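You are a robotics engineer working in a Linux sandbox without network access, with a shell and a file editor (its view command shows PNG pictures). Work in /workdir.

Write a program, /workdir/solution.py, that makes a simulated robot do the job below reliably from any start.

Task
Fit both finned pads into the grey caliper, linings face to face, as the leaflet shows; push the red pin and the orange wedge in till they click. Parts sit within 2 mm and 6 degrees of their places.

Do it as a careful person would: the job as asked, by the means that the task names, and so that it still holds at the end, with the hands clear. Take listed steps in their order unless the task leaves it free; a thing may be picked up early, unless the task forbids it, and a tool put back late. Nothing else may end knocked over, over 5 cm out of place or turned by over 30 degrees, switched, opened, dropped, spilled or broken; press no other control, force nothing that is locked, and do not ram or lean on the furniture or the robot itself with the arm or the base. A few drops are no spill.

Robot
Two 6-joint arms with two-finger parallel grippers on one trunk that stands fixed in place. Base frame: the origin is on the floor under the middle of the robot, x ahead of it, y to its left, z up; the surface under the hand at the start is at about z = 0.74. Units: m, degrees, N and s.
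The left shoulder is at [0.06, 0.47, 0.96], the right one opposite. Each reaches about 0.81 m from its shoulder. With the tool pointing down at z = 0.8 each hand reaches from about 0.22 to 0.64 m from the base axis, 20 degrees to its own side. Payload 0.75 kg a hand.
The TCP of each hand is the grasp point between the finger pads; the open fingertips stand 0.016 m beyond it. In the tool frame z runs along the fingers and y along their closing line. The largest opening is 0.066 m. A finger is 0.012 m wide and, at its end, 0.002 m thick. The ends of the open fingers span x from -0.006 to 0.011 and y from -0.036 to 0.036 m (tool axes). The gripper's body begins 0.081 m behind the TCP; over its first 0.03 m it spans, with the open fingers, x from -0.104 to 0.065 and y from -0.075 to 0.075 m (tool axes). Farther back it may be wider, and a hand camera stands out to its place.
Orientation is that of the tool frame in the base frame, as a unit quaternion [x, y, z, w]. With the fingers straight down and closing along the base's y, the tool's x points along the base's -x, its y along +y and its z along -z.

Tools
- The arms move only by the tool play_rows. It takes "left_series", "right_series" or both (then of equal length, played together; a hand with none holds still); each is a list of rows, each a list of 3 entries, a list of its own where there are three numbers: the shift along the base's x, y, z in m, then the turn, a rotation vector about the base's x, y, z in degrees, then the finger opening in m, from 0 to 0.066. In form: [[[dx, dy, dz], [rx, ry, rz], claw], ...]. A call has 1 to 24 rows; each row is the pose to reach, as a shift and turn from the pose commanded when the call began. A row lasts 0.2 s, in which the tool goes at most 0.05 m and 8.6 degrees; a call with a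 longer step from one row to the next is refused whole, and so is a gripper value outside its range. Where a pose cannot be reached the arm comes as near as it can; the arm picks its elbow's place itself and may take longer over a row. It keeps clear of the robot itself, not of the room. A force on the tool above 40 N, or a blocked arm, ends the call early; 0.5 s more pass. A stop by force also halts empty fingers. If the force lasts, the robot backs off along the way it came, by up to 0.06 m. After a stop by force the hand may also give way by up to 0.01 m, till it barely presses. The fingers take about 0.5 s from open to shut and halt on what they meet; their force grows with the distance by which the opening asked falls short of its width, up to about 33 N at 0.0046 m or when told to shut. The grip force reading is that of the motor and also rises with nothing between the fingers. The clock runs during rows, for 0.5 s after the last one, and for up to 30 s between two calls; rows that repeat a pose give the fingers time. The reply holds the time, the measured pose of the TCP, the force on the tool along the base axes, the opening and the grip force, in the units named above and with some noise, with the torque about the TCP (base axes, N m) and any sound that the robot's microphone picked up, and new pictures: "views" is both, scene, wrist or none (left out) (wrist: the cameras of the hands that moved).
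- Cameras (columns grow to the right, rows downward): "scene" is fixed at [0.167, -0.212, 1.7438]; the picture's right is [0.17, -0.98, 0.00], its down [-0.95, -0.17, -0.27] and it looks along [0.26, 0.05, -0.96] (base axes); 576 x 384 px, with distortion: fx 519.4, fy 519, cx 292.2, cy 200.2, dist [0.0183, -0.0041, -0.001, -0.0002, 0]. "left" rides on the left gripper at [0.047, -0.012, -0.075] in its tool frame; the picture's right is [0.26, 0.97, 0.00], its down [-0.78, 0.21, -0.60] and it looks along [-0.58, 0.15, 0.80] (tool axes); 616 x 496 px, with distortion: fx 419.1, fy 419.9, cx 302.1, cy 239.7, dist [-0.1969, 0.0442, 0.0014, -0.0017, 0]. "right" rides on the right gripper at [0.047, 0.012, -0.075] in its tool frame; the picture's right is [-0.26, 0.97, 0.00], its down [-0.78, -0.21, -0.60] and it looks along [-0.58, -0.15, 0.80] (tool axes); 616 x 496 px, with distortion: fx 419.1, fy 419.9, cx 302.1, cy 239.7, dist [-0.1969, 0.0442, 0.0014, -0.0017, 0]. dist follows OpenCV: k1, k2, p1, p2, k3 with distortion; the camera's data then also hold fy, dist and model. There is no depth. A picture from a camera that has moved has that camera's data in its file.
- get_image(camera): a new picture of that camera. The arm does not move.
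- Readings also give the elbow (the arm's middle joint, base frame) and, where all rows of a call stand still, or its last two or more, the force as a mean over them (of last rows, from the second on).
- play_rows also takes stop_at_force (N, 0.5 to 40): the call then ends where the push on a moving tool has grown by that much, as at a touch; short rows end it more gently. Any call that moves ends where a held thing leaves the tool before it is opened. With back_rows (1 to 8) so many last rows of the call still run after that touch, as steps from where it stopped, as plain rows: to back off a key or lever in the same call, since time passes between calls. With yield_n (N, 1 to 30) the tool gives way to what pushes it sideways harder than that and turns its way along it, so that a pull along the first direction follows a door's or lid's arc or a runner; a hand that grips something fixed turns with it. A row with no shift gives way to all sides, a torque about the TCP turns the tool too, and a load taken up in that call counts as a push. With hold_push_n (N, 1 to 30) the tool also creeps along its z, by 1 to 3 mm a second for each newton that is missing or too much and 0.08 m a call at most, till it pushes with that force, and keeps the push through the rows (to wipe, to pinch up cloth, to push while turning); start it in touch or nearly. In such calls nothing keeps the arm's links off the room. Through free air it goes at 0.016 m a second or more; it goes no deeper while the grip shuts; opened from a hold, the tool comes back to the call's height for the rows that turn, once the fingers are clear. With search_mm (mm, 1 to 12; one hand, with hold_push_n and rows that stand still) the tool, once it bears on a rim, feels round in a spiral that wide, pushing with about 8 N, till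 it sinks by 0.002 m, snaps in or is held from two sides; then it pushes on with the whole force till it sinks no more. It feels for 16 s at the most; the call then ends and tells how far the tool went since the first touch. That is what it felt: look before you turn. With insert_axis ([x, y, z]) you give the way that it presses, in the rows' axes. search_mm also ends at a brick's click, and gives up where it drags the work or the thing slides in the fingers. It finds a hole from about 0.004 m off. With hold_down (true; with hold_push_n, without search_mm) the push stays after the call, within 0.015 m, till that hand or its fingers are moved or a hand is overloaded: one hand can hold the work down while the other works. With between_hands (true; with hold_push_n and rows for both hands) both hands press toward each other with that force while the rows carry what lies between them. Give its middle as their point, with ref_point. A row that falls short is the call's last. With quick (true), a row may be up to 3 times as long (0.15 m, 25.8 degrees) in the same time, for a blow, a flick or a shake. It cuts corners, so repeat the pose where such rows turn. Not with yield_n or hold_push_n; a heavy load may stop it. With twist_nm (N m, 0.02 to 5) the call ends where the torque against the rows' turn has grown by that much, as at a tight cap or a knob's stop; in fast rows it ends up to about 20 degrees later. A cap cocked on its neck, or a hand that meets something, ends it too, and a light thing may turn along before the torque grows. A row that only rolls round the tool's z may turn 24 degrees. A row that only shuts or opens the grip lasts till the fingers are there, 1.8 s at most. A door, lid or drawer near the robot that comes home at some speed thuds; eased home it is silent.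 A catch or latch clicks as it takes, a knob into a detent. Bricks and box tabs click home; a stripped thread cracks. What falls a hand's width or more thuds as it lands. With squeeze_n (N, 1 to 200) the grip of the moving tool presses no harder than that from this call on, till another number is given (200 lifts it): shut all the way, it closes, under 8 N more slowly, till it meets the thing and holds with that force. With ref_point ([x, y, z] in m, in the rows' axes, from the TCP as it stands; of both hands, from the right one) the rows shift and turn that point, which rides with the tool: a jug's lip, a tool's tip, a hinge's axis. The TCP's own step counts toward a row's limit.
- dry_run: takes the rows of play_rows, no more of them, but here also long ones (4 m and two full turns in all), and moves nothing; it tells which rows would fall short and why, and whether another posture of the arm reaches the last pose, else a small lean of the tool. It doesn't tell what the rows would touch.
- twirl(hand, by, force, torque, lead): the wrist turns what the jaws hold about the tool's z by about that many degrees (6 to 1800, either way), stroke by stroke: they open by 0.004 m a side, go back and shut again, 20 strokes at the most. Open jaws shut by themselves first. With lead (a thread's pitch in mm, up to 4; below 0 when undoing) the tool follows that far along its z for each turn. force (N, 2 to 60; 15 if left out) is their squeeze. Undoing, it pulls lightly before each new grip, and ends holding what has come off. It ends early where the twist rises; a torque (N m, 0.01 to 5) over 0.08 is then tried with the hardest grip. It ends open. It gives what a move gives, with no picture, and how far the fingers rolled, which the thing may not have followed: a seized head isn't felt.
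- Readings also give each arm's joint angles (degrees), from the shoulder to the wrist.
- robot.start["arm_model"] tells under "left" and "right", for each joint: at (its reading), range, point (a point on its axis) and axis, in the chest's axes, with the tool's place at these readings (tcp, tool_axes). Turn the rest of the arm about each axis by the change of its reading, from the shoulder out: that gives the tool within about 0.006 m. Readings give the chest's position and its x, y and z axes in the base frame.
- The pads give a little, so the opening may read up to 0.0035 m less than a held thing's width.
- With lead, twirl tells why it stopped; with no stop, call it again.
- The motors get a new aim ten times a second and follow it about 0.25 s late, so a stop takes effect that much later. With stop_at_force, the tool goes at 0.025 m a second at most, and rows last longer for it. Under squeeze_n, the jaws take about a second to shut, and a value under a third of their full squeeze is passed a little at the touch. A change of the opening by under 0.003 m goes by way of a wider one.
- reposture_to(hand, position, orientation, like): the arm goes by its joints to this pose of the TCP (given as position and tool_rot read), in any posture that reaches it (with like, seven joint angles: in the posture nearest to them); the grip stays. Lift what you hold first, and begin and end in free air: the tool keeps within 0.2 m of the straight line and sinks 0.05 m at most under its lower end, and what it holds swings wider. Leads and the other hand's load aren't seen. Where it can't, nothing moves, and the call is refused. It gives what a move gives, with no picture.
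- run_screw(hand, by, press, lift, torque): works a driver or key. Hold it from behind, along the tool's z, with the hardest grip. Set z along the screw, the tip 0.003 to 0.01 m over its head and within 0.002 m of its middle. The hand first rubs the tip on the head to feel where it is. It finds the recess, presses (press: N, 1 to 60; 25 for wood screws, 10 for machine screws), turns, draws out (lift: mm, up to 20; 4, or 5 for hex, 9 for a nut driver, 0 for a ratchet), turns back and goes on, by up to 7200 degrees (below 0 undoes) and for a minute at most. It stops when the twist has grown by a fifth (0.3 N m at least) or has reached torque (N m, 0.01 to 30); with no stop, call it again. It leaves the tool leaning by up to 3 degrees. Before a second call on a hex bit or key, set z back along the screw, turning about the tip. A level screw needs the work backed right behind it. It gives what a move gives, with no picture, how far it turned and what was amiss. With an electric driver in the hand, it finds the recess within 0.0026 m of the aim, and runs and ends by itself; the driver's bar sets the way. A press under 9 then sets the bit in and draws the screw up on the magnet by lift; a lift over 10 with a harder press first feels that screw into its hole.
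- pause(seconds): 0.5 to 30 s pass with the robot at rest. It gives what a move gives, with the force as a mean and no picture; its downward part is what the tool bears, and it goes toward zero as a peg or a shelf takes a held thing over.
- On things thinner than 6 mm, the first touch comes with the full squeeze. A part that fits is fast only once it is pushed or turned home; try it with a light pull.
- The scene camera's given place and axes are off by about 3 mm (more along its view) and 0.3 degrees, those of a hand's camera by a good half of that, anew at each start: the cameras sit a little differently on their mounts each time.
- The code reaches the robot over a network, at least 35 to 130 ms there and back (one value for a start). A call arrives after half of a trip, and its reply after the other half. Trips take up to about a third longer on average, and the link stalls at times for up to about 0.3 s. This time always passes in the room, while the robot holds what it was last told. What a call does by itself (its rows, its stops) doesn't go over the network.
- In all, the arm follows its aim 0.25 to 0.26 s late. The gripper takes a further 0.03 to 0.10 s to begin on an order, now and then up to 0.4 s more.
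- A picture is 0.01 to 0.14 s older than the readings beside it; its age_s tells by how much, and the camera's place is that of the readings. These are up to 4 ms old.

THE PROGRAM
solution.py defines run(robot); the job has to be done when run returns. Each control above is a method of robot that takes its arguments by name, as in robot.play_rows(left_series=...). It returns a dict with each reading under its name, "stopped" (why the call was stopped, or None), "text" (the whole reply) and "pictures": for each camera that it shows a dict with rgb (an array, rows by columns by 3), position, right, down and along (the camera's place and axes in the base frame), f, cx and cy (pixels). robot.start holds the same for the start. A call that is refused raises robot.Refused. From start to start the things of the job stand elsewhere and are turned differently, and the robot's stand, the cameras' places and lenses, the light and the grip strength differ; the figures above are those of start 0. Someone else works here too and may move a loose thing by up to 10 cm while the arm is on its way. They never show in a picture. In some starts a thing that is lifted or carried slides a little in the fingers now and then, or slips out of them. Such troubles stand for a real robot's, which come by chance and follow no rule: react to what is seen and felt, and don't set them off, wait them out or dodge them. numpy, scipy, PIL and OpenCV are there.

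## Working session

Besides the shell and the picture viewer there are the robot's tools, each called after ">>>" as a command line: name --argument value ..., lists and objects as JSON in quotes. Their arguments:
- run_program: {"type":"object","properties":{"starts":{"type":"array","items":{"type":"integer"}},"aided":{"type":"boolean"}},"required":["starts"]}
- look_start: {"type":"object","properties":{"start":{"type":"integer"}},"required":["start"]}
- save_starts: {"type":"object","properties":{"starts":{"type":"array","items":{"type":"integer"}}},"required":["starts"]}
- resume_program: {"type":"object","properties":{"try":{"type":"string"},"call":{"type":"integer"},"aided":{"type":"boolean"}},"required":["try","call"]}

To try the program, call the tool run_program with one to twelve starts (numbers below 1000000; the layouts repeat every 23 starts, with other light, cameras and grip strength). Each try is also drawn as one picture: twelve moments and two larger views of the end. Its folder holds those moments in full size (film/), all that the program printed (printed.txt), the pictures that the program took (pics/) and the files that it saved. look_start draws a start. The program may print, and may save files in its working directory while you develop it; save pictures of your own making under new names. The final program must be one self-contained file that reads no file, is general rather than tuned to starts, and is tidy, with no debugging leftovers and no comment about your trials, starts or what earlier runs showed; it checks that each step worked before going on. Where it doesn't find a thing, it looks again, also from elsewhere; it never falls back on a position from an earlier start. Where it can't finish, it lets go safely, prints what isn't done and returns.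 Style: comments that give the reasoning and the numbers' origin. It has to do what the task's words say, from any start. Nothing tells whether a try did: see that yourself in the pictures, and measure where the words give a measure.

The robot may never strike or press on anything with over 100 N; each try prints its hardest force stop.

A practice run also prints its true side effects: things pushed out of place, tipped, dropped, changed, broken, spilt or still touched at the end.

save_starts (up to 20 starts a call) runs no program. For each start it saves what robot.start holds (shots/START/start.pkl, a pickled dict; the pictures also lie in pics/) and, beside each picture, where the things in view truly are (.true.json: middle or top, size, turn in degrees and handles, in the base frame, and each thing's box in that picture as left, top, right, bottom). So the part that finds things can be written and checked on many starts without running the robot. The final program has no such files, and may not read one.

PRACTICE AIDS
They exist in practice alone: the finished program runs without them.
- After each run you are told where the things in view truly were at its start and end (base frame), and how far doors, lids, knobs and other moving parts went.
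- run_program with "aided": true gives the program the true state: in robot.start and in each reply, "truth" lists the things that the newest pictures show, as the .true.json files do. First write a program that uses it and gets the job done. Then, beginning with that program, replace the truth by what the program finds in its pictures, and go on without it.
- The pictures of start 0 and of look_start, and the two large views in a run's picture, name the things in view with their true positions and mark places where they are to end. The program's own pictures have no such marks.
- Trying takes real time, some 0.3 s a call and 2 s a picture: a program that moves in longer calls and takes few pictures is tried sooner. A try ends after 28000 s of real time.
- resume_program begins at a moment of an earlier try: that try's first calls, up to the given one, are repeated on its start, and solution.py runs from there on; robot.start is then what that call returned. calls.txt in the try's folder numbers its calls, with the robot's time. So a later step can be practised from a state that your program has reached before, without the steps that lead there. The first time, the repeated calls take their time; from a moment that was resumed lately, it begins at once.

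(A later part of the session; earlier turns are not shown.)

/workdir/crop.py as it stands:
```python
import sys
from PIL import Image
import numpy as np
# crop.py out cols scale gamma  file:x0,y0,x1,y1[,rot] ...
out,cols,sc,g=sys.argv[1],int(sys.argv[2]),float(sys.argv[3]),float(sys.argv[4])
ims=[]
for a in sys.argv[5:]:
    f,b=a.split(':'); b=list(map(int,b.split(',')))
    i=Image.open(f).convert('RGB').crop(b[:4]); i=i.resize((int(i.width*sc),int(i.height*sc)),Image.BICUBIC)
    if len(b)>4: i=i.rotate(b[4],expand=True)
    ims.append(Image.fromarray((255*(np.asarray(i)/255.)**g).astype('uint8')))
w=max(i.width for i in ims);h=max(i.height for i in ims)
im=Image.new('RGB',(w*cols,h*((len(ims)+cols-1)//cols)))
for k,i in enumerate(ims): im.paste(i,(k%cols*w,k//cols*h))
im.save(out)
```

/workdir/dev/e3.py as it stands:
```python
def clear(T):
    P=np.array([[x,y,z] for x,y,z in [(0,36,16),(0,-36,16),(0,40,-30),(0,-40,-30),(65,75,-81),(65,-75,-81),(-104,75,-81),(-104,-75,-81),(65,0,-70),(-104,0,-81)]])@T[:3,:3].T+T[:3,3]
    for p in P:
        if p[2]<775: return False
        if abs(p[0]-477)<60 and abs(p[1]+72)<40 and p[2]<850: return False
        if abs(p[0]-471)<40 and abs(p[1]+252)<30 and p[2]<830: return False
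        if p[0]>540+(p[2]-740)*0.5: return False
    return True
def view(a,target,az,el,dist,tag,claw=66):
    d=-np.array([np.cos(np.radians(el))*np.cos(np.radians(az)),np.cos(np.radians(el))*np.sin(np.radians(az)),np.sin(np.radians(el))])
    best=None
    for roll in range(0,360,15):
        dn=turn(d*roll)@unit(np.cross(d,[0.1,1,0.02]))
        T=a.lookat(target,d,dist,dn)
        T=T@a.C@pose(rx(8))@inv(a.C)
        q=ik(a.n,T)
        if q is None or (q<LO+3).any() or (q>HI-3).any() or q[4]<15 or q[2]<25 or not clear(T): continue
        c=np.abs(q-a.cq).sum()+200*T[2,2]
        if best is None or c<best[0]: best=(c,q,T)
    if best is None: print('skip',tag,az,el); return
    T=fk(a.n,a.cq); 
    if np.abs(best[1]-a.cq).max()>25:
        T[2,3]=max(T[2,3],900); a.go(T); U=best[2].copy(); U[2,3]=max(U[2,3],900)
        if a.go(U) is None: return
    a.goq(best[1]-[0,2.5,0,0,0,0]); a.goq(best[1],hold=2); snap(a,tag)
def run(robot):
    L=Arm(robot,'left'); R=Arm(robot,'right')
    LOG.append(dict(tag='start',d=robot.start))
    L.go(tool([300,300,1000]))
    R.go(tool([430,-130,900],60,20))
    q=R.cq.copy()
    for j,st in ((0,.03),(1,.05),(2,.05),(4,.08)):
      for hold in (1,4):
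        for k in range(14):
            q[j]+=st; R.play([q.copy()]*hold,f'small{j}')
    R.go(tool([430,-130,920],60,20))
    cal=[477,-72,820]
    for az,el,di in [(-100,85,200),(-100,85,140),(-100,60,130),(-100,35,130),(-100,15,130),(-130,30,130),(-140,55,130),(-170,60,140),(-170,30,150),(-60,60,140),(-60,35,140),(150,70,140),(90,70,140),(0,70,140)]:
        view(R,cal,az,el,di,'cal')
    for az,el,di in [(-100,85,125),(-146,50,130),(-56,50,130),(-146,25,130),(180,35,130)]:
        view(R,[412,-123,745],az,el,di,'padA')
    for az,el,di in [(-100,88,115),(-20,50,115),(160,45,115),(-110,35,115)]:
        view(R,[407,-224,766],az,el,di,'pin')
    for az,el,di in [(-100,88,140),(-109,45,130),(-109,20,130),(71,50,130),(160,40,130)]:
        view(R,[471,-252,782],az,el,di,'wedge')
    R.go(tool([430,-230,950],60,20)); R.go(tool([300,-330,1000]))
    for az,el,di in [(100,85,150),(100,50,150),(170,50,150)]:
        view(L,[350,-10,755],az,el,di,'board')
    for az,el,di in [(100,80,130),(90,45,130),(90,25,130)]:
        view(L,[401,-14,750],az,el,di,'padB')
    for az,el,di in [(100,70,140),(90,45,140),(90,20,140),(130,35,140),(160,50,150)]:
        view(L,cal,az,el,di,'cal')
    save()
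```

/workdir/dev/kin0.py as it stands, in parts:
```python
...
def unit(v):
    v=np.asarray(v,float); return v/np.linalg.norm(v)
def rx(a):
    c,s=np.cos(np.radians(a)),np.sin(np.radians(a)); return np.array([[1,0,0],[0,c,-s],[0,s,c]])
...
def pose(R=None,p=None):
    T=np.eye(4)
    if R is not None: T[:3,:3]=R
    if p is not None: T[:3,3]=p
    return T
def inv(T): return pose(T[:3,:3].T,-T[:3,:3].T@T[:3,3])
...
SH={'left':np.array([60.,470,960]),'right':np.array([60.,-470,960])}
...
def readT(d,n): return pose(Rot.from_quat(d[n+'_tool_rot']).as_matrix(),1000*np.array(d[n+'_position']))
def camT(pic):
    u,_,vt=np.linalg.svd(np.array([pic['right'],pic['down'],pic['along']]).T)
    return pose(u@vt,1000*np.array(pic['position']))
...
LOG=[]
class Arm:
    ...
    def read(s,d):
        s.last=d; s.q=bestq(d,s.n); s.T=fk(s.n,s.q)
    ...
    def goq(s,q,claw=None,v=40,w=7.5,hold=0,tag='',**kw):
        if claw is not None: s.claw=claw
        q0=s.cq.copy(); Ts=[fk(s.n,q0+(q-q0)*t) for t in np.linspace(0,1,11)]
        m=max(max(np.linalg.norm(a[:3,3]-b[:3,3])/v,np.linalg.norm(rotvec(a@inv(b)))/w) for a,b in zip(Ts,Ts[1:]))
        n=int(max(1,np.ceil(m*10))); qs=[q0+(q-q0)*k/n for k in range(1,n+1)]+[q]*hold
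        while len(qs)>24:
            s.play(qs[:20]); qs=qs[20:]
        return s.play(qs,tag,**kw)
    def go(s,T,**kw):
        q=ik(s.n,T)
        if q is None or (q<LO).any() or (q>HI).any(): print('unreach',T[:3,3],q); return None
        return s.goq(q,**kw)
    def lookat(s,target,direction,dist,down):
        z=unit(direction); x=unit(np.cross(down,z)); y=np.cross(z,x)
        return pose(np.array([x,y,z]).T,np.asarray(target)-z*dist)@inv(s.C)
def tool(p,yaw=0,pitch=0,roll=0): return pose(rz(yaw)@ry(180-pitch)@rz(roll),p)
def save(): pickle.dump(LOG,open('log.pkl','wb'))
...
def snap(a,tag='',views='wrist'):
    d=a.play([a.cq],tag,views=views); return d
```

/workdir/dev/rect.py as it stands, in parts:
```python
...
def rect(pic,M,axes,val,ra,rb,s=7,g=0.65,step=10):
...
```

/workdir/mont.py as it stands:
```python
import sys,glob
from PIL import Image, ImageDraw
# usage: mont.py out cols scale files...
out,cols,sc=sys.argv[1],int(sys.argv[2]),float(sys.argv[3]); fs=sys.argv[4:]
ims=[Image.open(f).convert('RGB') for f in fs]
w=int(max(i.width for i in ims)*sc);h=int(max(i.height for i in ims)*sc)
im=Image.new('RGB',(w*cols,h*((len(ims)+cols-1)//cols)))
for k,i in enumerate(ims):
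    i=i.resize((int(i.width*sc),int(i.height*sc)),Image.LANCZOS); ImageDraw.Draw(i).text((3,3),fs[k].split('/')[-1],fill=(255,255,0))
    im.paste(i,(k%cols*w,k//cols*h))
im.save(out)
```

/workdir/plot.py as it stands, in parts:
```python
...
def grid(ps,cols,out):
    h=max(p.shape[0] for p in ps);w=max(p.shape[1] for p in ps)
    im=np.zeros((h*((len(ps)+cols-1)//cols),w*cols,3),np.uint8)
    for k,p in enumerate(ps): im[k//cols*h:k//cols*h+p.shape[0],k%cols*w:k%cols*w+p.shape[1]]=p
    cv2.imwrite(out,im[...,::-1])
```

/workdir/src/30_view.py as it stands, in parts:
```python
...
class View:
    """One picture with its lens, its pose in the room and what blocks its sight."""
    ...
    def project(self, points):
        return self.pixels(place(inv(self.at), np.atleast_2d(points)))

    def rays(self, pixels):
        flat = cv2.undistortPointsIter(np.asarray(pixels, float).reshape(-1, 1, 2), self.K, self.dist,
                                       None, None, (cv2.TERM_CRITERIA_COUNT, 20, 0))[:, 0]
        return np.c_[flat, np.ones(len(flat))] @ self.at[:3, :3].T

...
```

View /workdir/v/a.png

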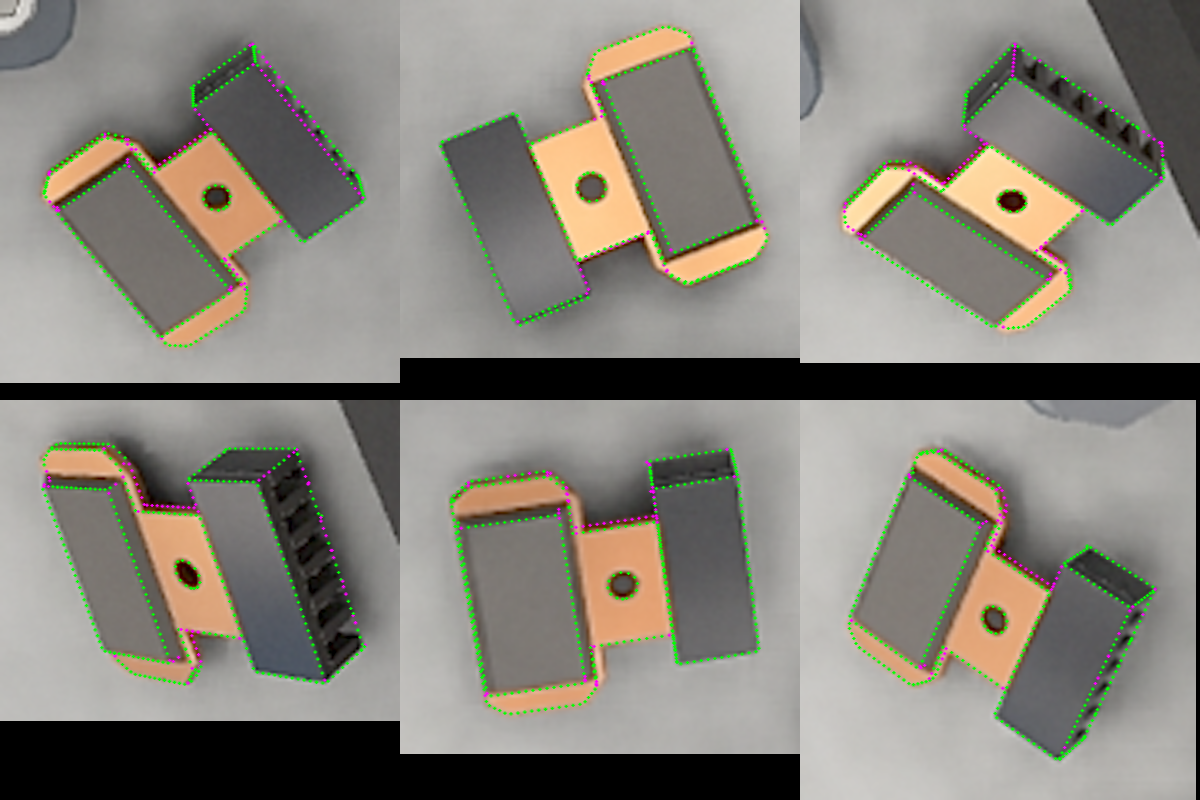

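View /workdir/v/b.png

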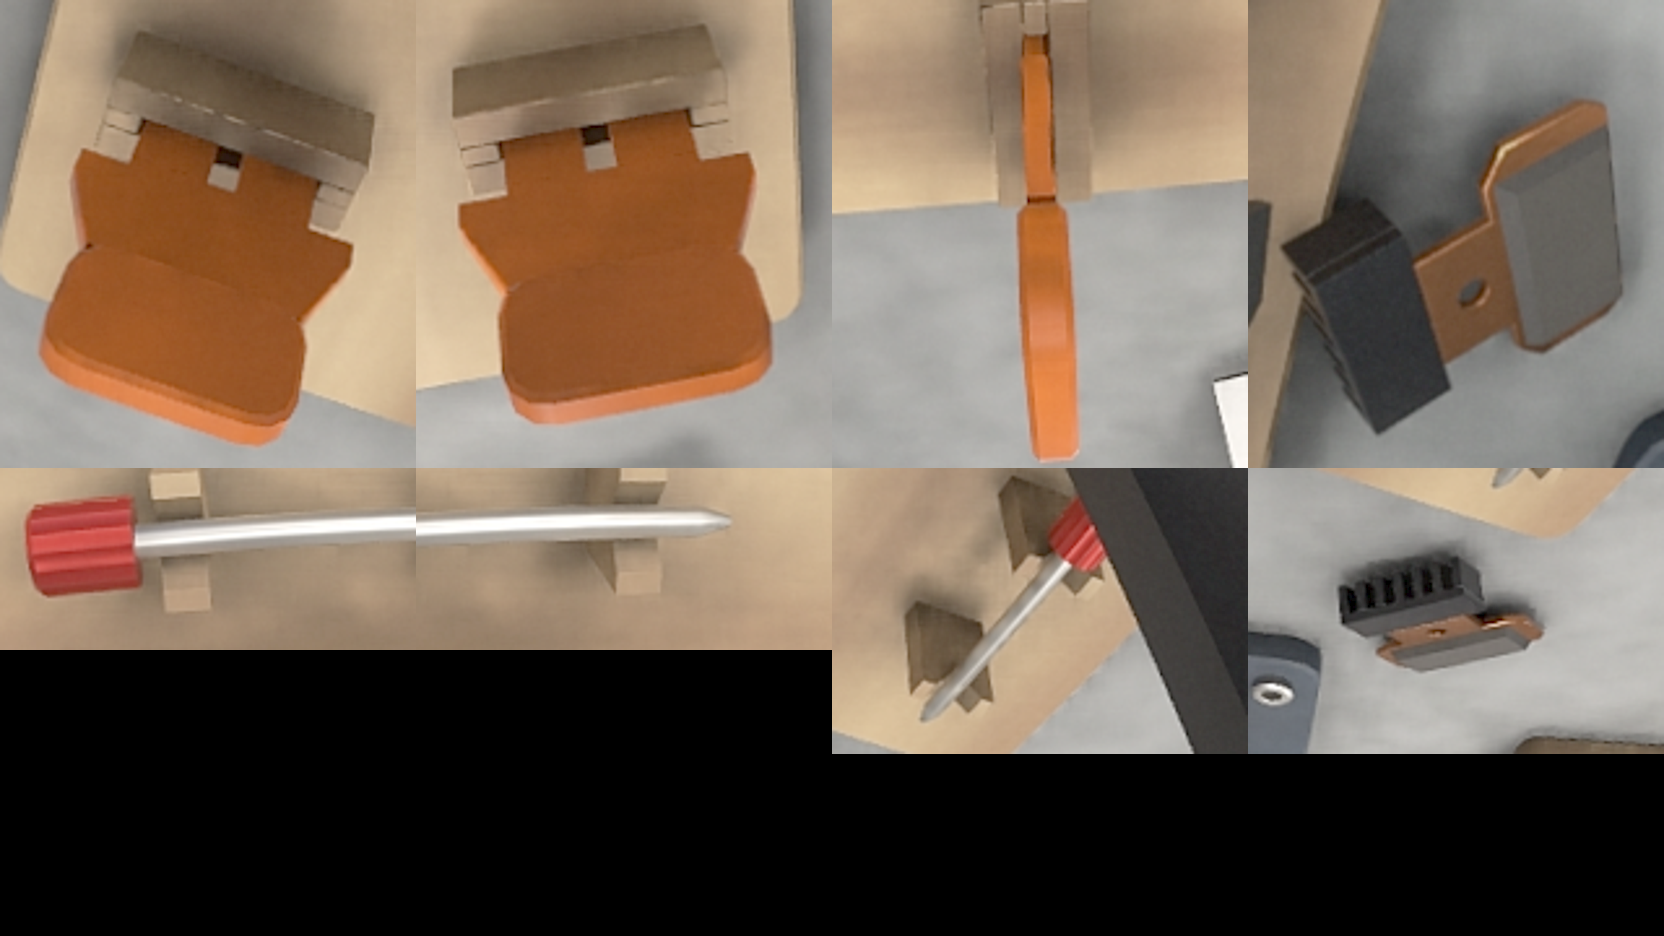

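```bash
cd /workdir
python3 - <<'E'
s=open('dev/e3.py').read()
s=s[:s.index('def run')].replace('p[2]<775','p[2]<762').replace('abs(p[0]-477)<60 and abs(p[1]+72)<40','abs(p[0]-500)<65 and abs(p[1]+68)<40').replace("T=T@a.C@pose(rx(8))","T=T@a.C@pose(rx(-8))")
s+='''
def run(robot):
    L=Arm(robot,'left'); R=Arm(robot,'right')
    LOG.append(dict(tag='start',d=robot.start))
    L.go(tool([300,300,1000]))
    for a,ys in ((R,(-60,-230)),(L,(110,280))):
        for y in ys:
            a.go(a.lookat([420,y,740],[0,0,-1],360,unit(np.array([420,y,0])-SH[a.n]*[1,1,0]))@pose(rx(0)),hold=2) if 0 else a.go(a.lookat([420,y,740],[.25,0,-1],360,[1,0,0]),hold=2)
            snap(a,'survey')
    L.go(tool([300,300,1000]))
    for az,el,di in [(-100,85,145),(-146,55,150),(-56,55,150),(-146,40,170),(180,45,160)]:
        view(R,[412,-123,745],az,el,di,'padA')
    for az,el,di in [(-100,88,125),(-20,55,130),(160,50,130),(-110,45,130)]:
        view(R,[407,-224,766],az,el,di,'pin')
    for az,el,di in [(-100,85,230),(-150,50,230),(-60,50,230),(100,60,230)]:
        view(R,[439,-239,755],az,el,di,'pinboard')
    R.go(tool([400,-200,950],60,20))
    R.go(tool([470,-100,950],20,30))
    for c in (66,45,25,10,0):
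        R.goq(R.cq,claw=c,hold=5); snap(R,'fingers')
    R.go(tool([350,-90,920],90,70))
    for c in (66,45,25,10,0,66):
        L.goq(L.cq,claw=c,hold=5); snap(L,'fingers')
    R.go(tool([380,-100,900],90,0),claw=40)
    L.go(L.lookat([380,-100,950],[0.2,-1,-.15],230,[0,0,1]))
    for yaw in (90,45,0,-45,-90):
        R.go(tool([380,-100,900],yaw,0),hold=2); snap(L,'other')
    save()
'''
open('dev/e5.py','w').write(s)
E
cat dev/kin0.py dev/e5.py > solution.py
python3 - <<'E'
import pickle,numpy as np,cv2
from plot import grid
ps=[]
for n in ('left','right'):
    m=np.mean([pickle.load(open(f'shots/{s}/start.pkl','rb'))['pictures'][n]['rgb'].max(2)<55 for s in range(23)],0)
    ps.append(np.repeat((255*(1-m))[...,None],3,2).astype('uint8'))
grid(ps,2,'v/a.png')
E
```

```text
(no output)
```

View /workdir/v/a.png

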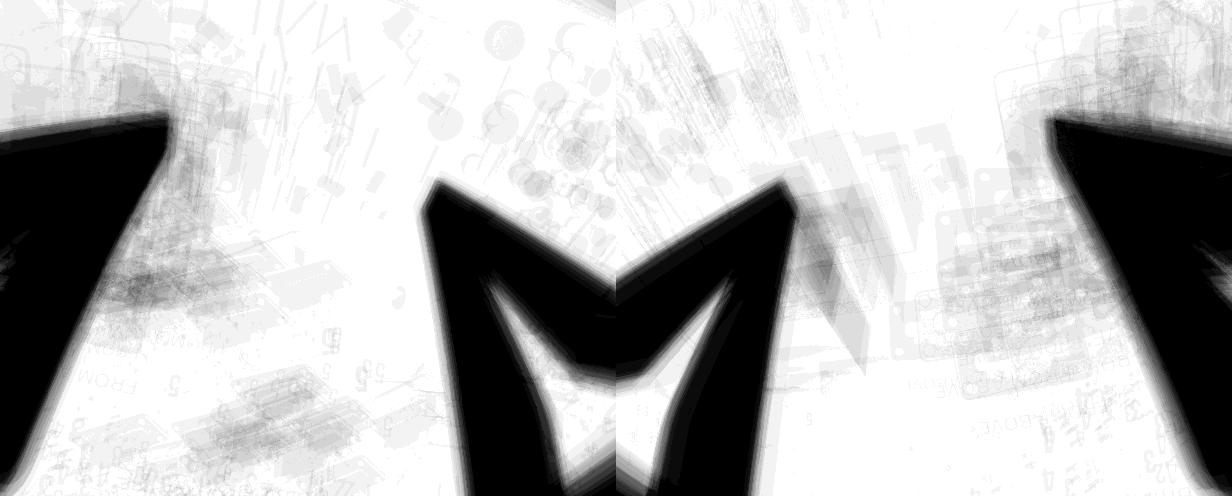

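>>> run_program --starts '[0]'

```text
start 0: the program ran to its end; ended at 182 s after 113 calls; force stops 0; side effects: none; picture: runs/009_start0/film.png
truly, at the start (base frame, m): finned pad middle [0.412, -0.123, 0.743], turned -56.0 degrees; finned pad middle [0.401, -0.014, 0.749], turned 179.0 degrees; pad pin middle [0.407, -0.224, 0.766], turned -5.0 degrees; transport wedge middle [0.471, -0.252, 0.779], turned -109.0 degrees; address label middle [0.54, -0.44, 0.815], turned -90.0 degrees; chain box middle [0.375, -0.38, 0.754], turned -2.0 degrees; pad board middle [0.342, -0.01, 0.752], turned -91.0 degrees; cleat box middle [0.36, -0.46, 0.753], turned 3.0 degrees; sealant bottle middle [0.335, -0.535, 0.777], turned -90.0 degrees; rim tape roll middle [0.42, -0.535, 0.753], turned -90.0 degrees; label feeder middle [0.566, -0.44, 0.777], turned -90.0 degrees; pin board middle [0.439, -0.239, 0.754], turned -109.0 degrees; bar end stopper middle [0.4, 0.292, 0.768], turned -90.0 degrees; shipping carton left bottom flap middle [0.378, -0.685, 0.748], turned to 0.0 degrees (shut 90.0, open 0.0); shipping carton left wall middle [0.465, -0.685, 0.748], turned to 2.0 degrees (shut 90.0, open 0.0)
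truly, at the end (base frame, m): finned pad middle [0.412, -0.123, 0.743], turned -56.0 degrees; finned pad middle [0.401, -0.014, 0.749], turned 179.0 degrees; pad pin middle [0.407, -0.224, 0.766], turned -5.0 degrees; transport wedge middle [0.471, -0.252, 0.779], turned -109.0 degrees; pad board middle [0.342, -0.01, 0.752], turned -91.0 degrees; pin board middle [0.439, -0.239, 0.754], turned -109.0 degrees; chain box middle [0.375, -0.38, 0.754], turned -2.0 degrees; brake leaflet middle [0.689, -0.052, 0.873], turned -95.0 degrees; address label middle [0.54, -0.44, 0.815], turned -90.0 degrees; cleat box middle [0.36, -0.46, 0.753], turned 3.0 degrees; label feeder middle [0.566, -0.44, 0.777], turned -90.0 degrees; right grip rest middle [0.4, 0.41, 0.756], turned -90.0 degrees
truly, parts that move: shipping carton left bottom flap turns from 90 (shut) to 0 (open) degrees: 0 at the start, 0 to 0 on the way, 0 at the end; shipping carton left wall turns from 90 (shut) to 0 (open) degrees: 2 at the start, 2 to 2 on the way, 2 at the end
```

```bash
cd /workdir; python3 mont.py v/b.png 7 0.44 $(ls runs/009_start0/pics/*.png | grep -v 000_)
```

```text
(no output)
```

View /workdir/v/b.png

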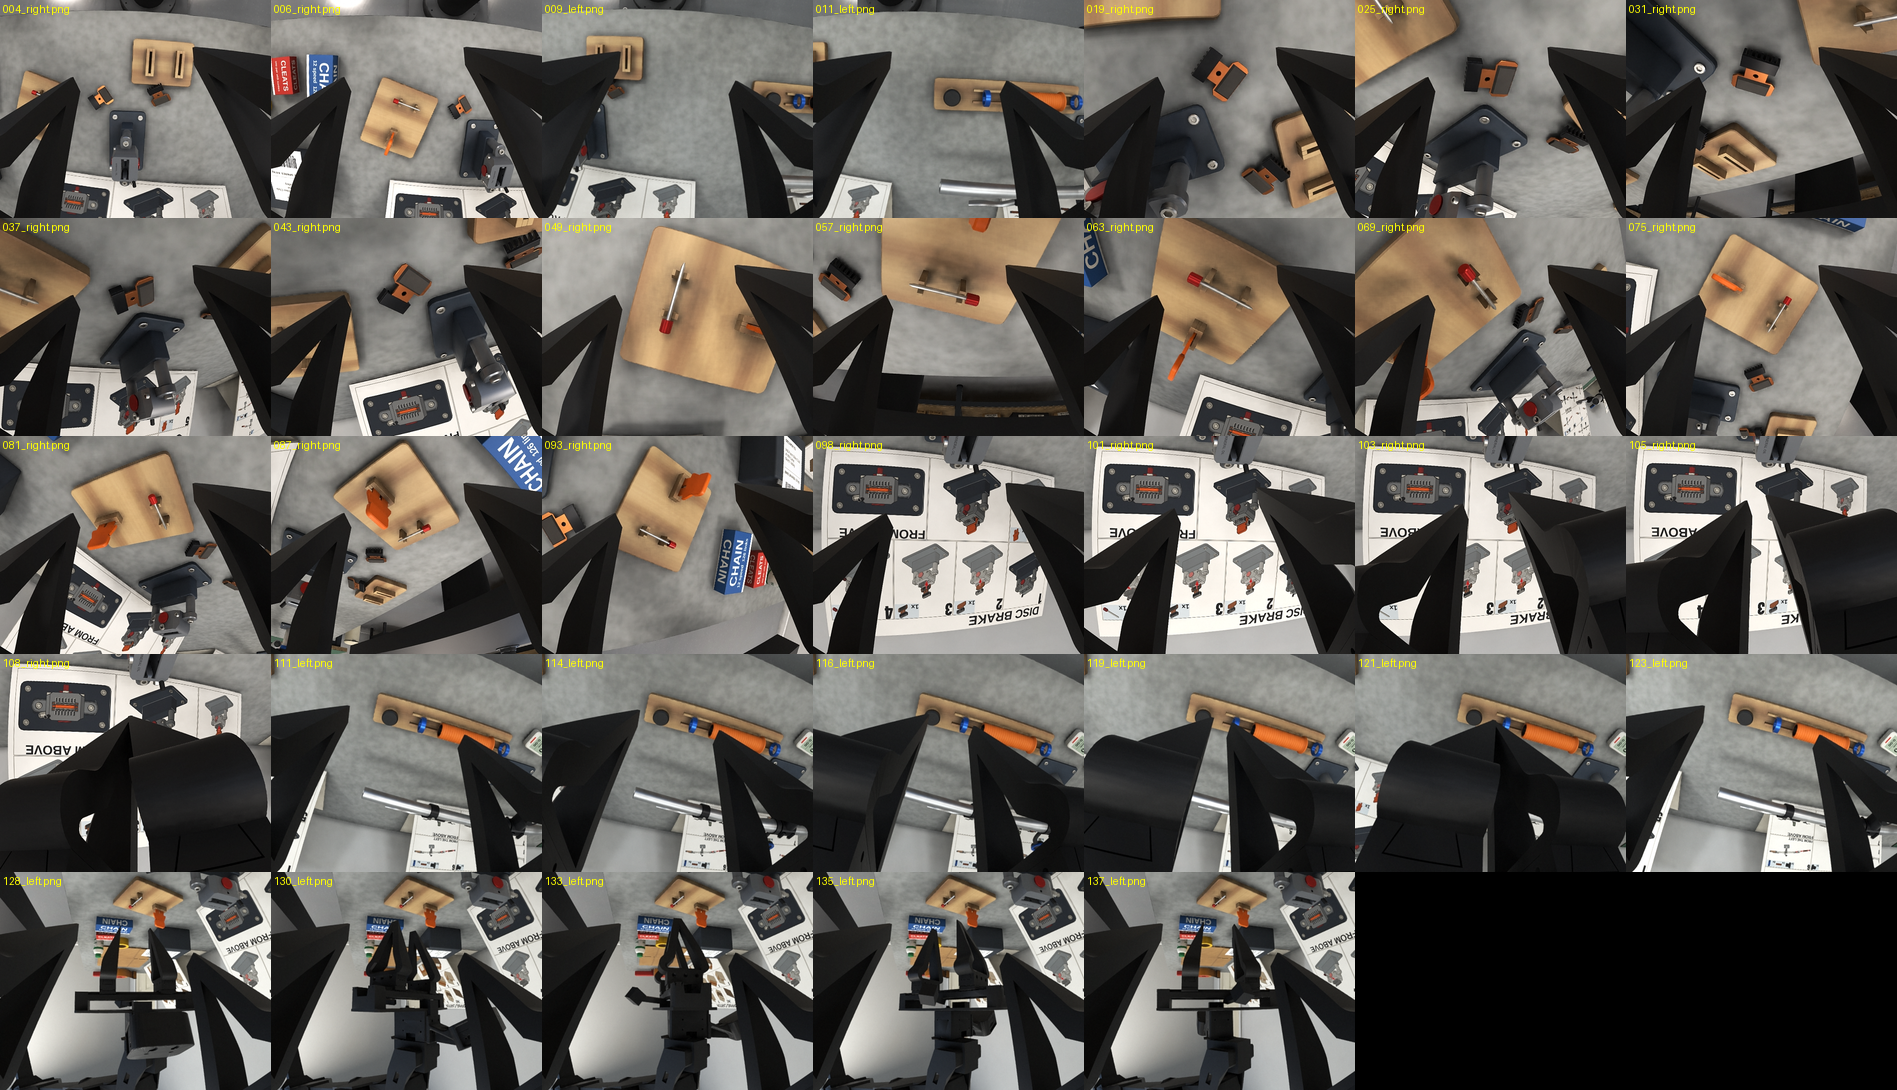

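```bash
cd /workdir; P=runs/009_start0/pics; python3 crop.py v/a.png 3 1 0.5 $P/098_right.png:0,0,616,496 $P/103_right.png:0,0,616,496 $P/108_right.png:0,0,616,496 $P/128_left.png:0,0,616,496 $P/133_left.png:0,0,616,496 $P/137_left.png:0,0,616,496; python3 - <<'E'
import pickle
for e in pickle.load(open('runs/009_start0/log.pkl','rb')):
    if e['tag'] in('fingers',): print(e['n'],e['d'][e['n']+'_width'],e['d'][e['n']+'_finger_force'])
E
```

```text
right 0.066 0.0
right 0.045 0.0
right 0.025 0.0
right 0.0099 0.0
right 0.0 25.9
left 0.066 0.1
left 0.045 0.1
left 0.025 0.1
left 0.0099 0.1
left 0.0 25.8
left 0.0658 0.1
```

View /workdir/v/a.png

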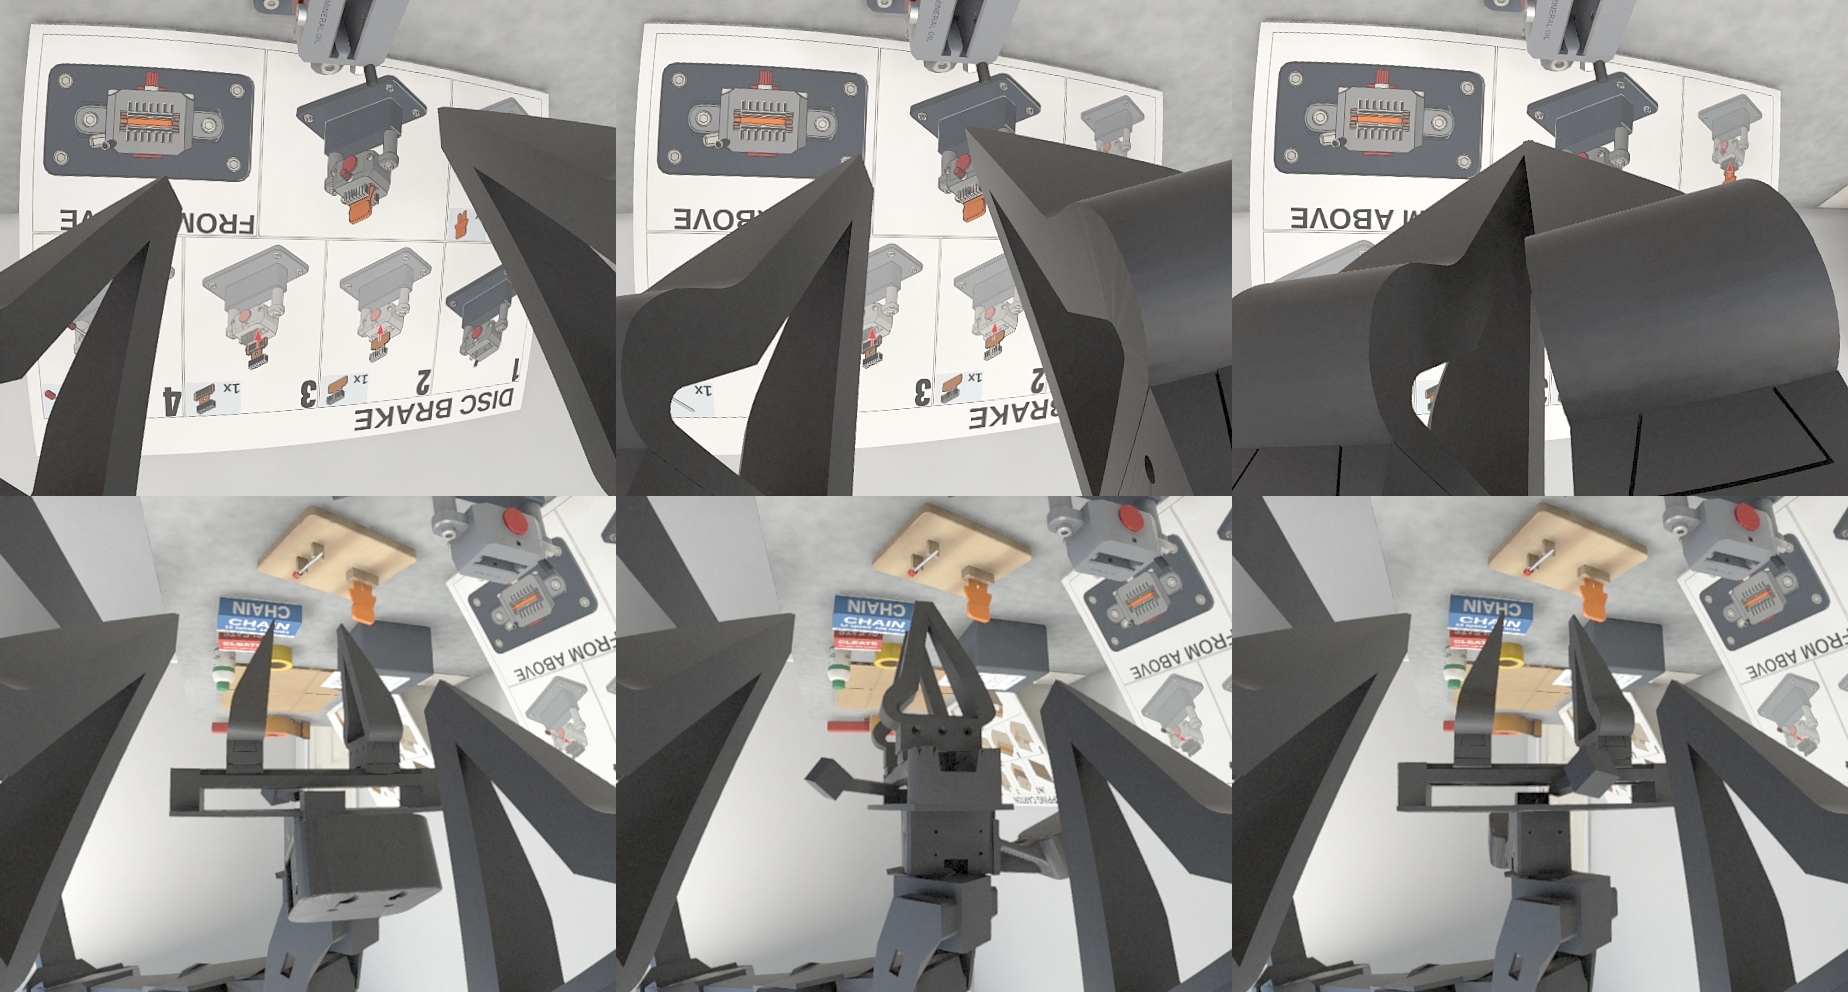

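```bash
cd /workdir; cat > dev/fing.py <<'E'
import sys; sys.path.insert(0,'dev')
from calfit import *
import kin0
L=pickle.load(open('runs/009_start0/log.pkl','rb'))
def mount(n):
    sg=1 if n=='left' else -1
    u,_,vt=np.linalg.svd(np.array([[.2566*sg,-.7747,-.578],[.9665,.2065*sg,.1524*sg],[.0012*sg,-.5977,.8017]])); return pose(u@vt,[47,-12.3*sg,-75.4])
if __name__=='__main__':
    pic=[e for e in L if e['tag']=='fingers'][0]['d']['pictures']['right']; v=View(pic,mount('right'))
    def tri(name,s,obs):
        f=lambda p:np.concatenate([v.project([p[0],s*(p[1]+w/2),p[2]])[0]-uv for w,uv in obs.items()])
        o=least_squares(f,[0,0,0]); print(name,o.x,np.abs(o.fun).max().round(1))
    tri('tip near',-1,{66:(166,176),25:(246,155),0:(297,141)}); tri('tip far',-1,{66:(182,207),25:(257,189)})
    tri('tip near',1,{66:(439,108),25:(350,127),0:(297,141)}); tri('tip far',1,{66:(442,148),25:(352,165)})
    tri('hole',-1,{66:(151,241),25:(238,220)}); tri('hole',1,{66:(474,167),25:(370,190)})
    tri('lobe',1,{25:(442,217),0:(294,238)}); tri('lobe in',-1,{25:(6,370),0:(139,340)})
    def onplane(uv,y):
        r=v.rays([uv])[0]; return v.at[:3,3]+r*(y-v.at[1,3])/r[1]
    print('inner face outline',np.array([onplane(uv,-12.5)[[0,2]] for uv in [(246,155),(120,283),(70,289),(30,308),(8,350),(6,400),(25,450),(60,495),(237,495),(247,340),(257,189),(238,220)]]).T)
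    from rect import rect
    ims=[]
    for e in [e for e in L if e['tag']=='other'][::2]:
        pic=e['d']['pictures']['left']; M=inv(kin0.camT(pic))@kin0.readT(e['d'],'right')
        k=len(ims); ims.append(rect(pic,M,(0,2) if k==1 else (1,2),20*np.sign(inv(M)[1,3]) if k==1 else 0,(-110,110),(-210,40),2.6,.5,20))
    grid(ims,3,'v/a.png')
E
python3 dev/fing.py
```

```text
tip near [10.14 -1.54 13.36] 0.6
tip far [-0.1  -0.83 15.03] 0.3
tip near [10.1   1.37 14.13] 0.6
tip far [ 3.   -0.1   9.11] 1.3
hole [ 3.62  0.33 -3.77] 0.3
hole [ 5.04  2.21 -5.83] 0.3
lobe [ 26.29   6.22 -46.95] 5.1
lobe in [ 29.15   3.42 -58.37] 6.0
inner face outline [[  7.39  24.88  29.68  31.95  31.69  29.89  26.67  22.06 -10.53  -7.78  -1.79   4.24]
 [ 19.65 -45.43 -51.31 -55.74 -59.52 -62.35 -64.26 -65.48 -52.98 -26.17  18.13  -4.69]]
```

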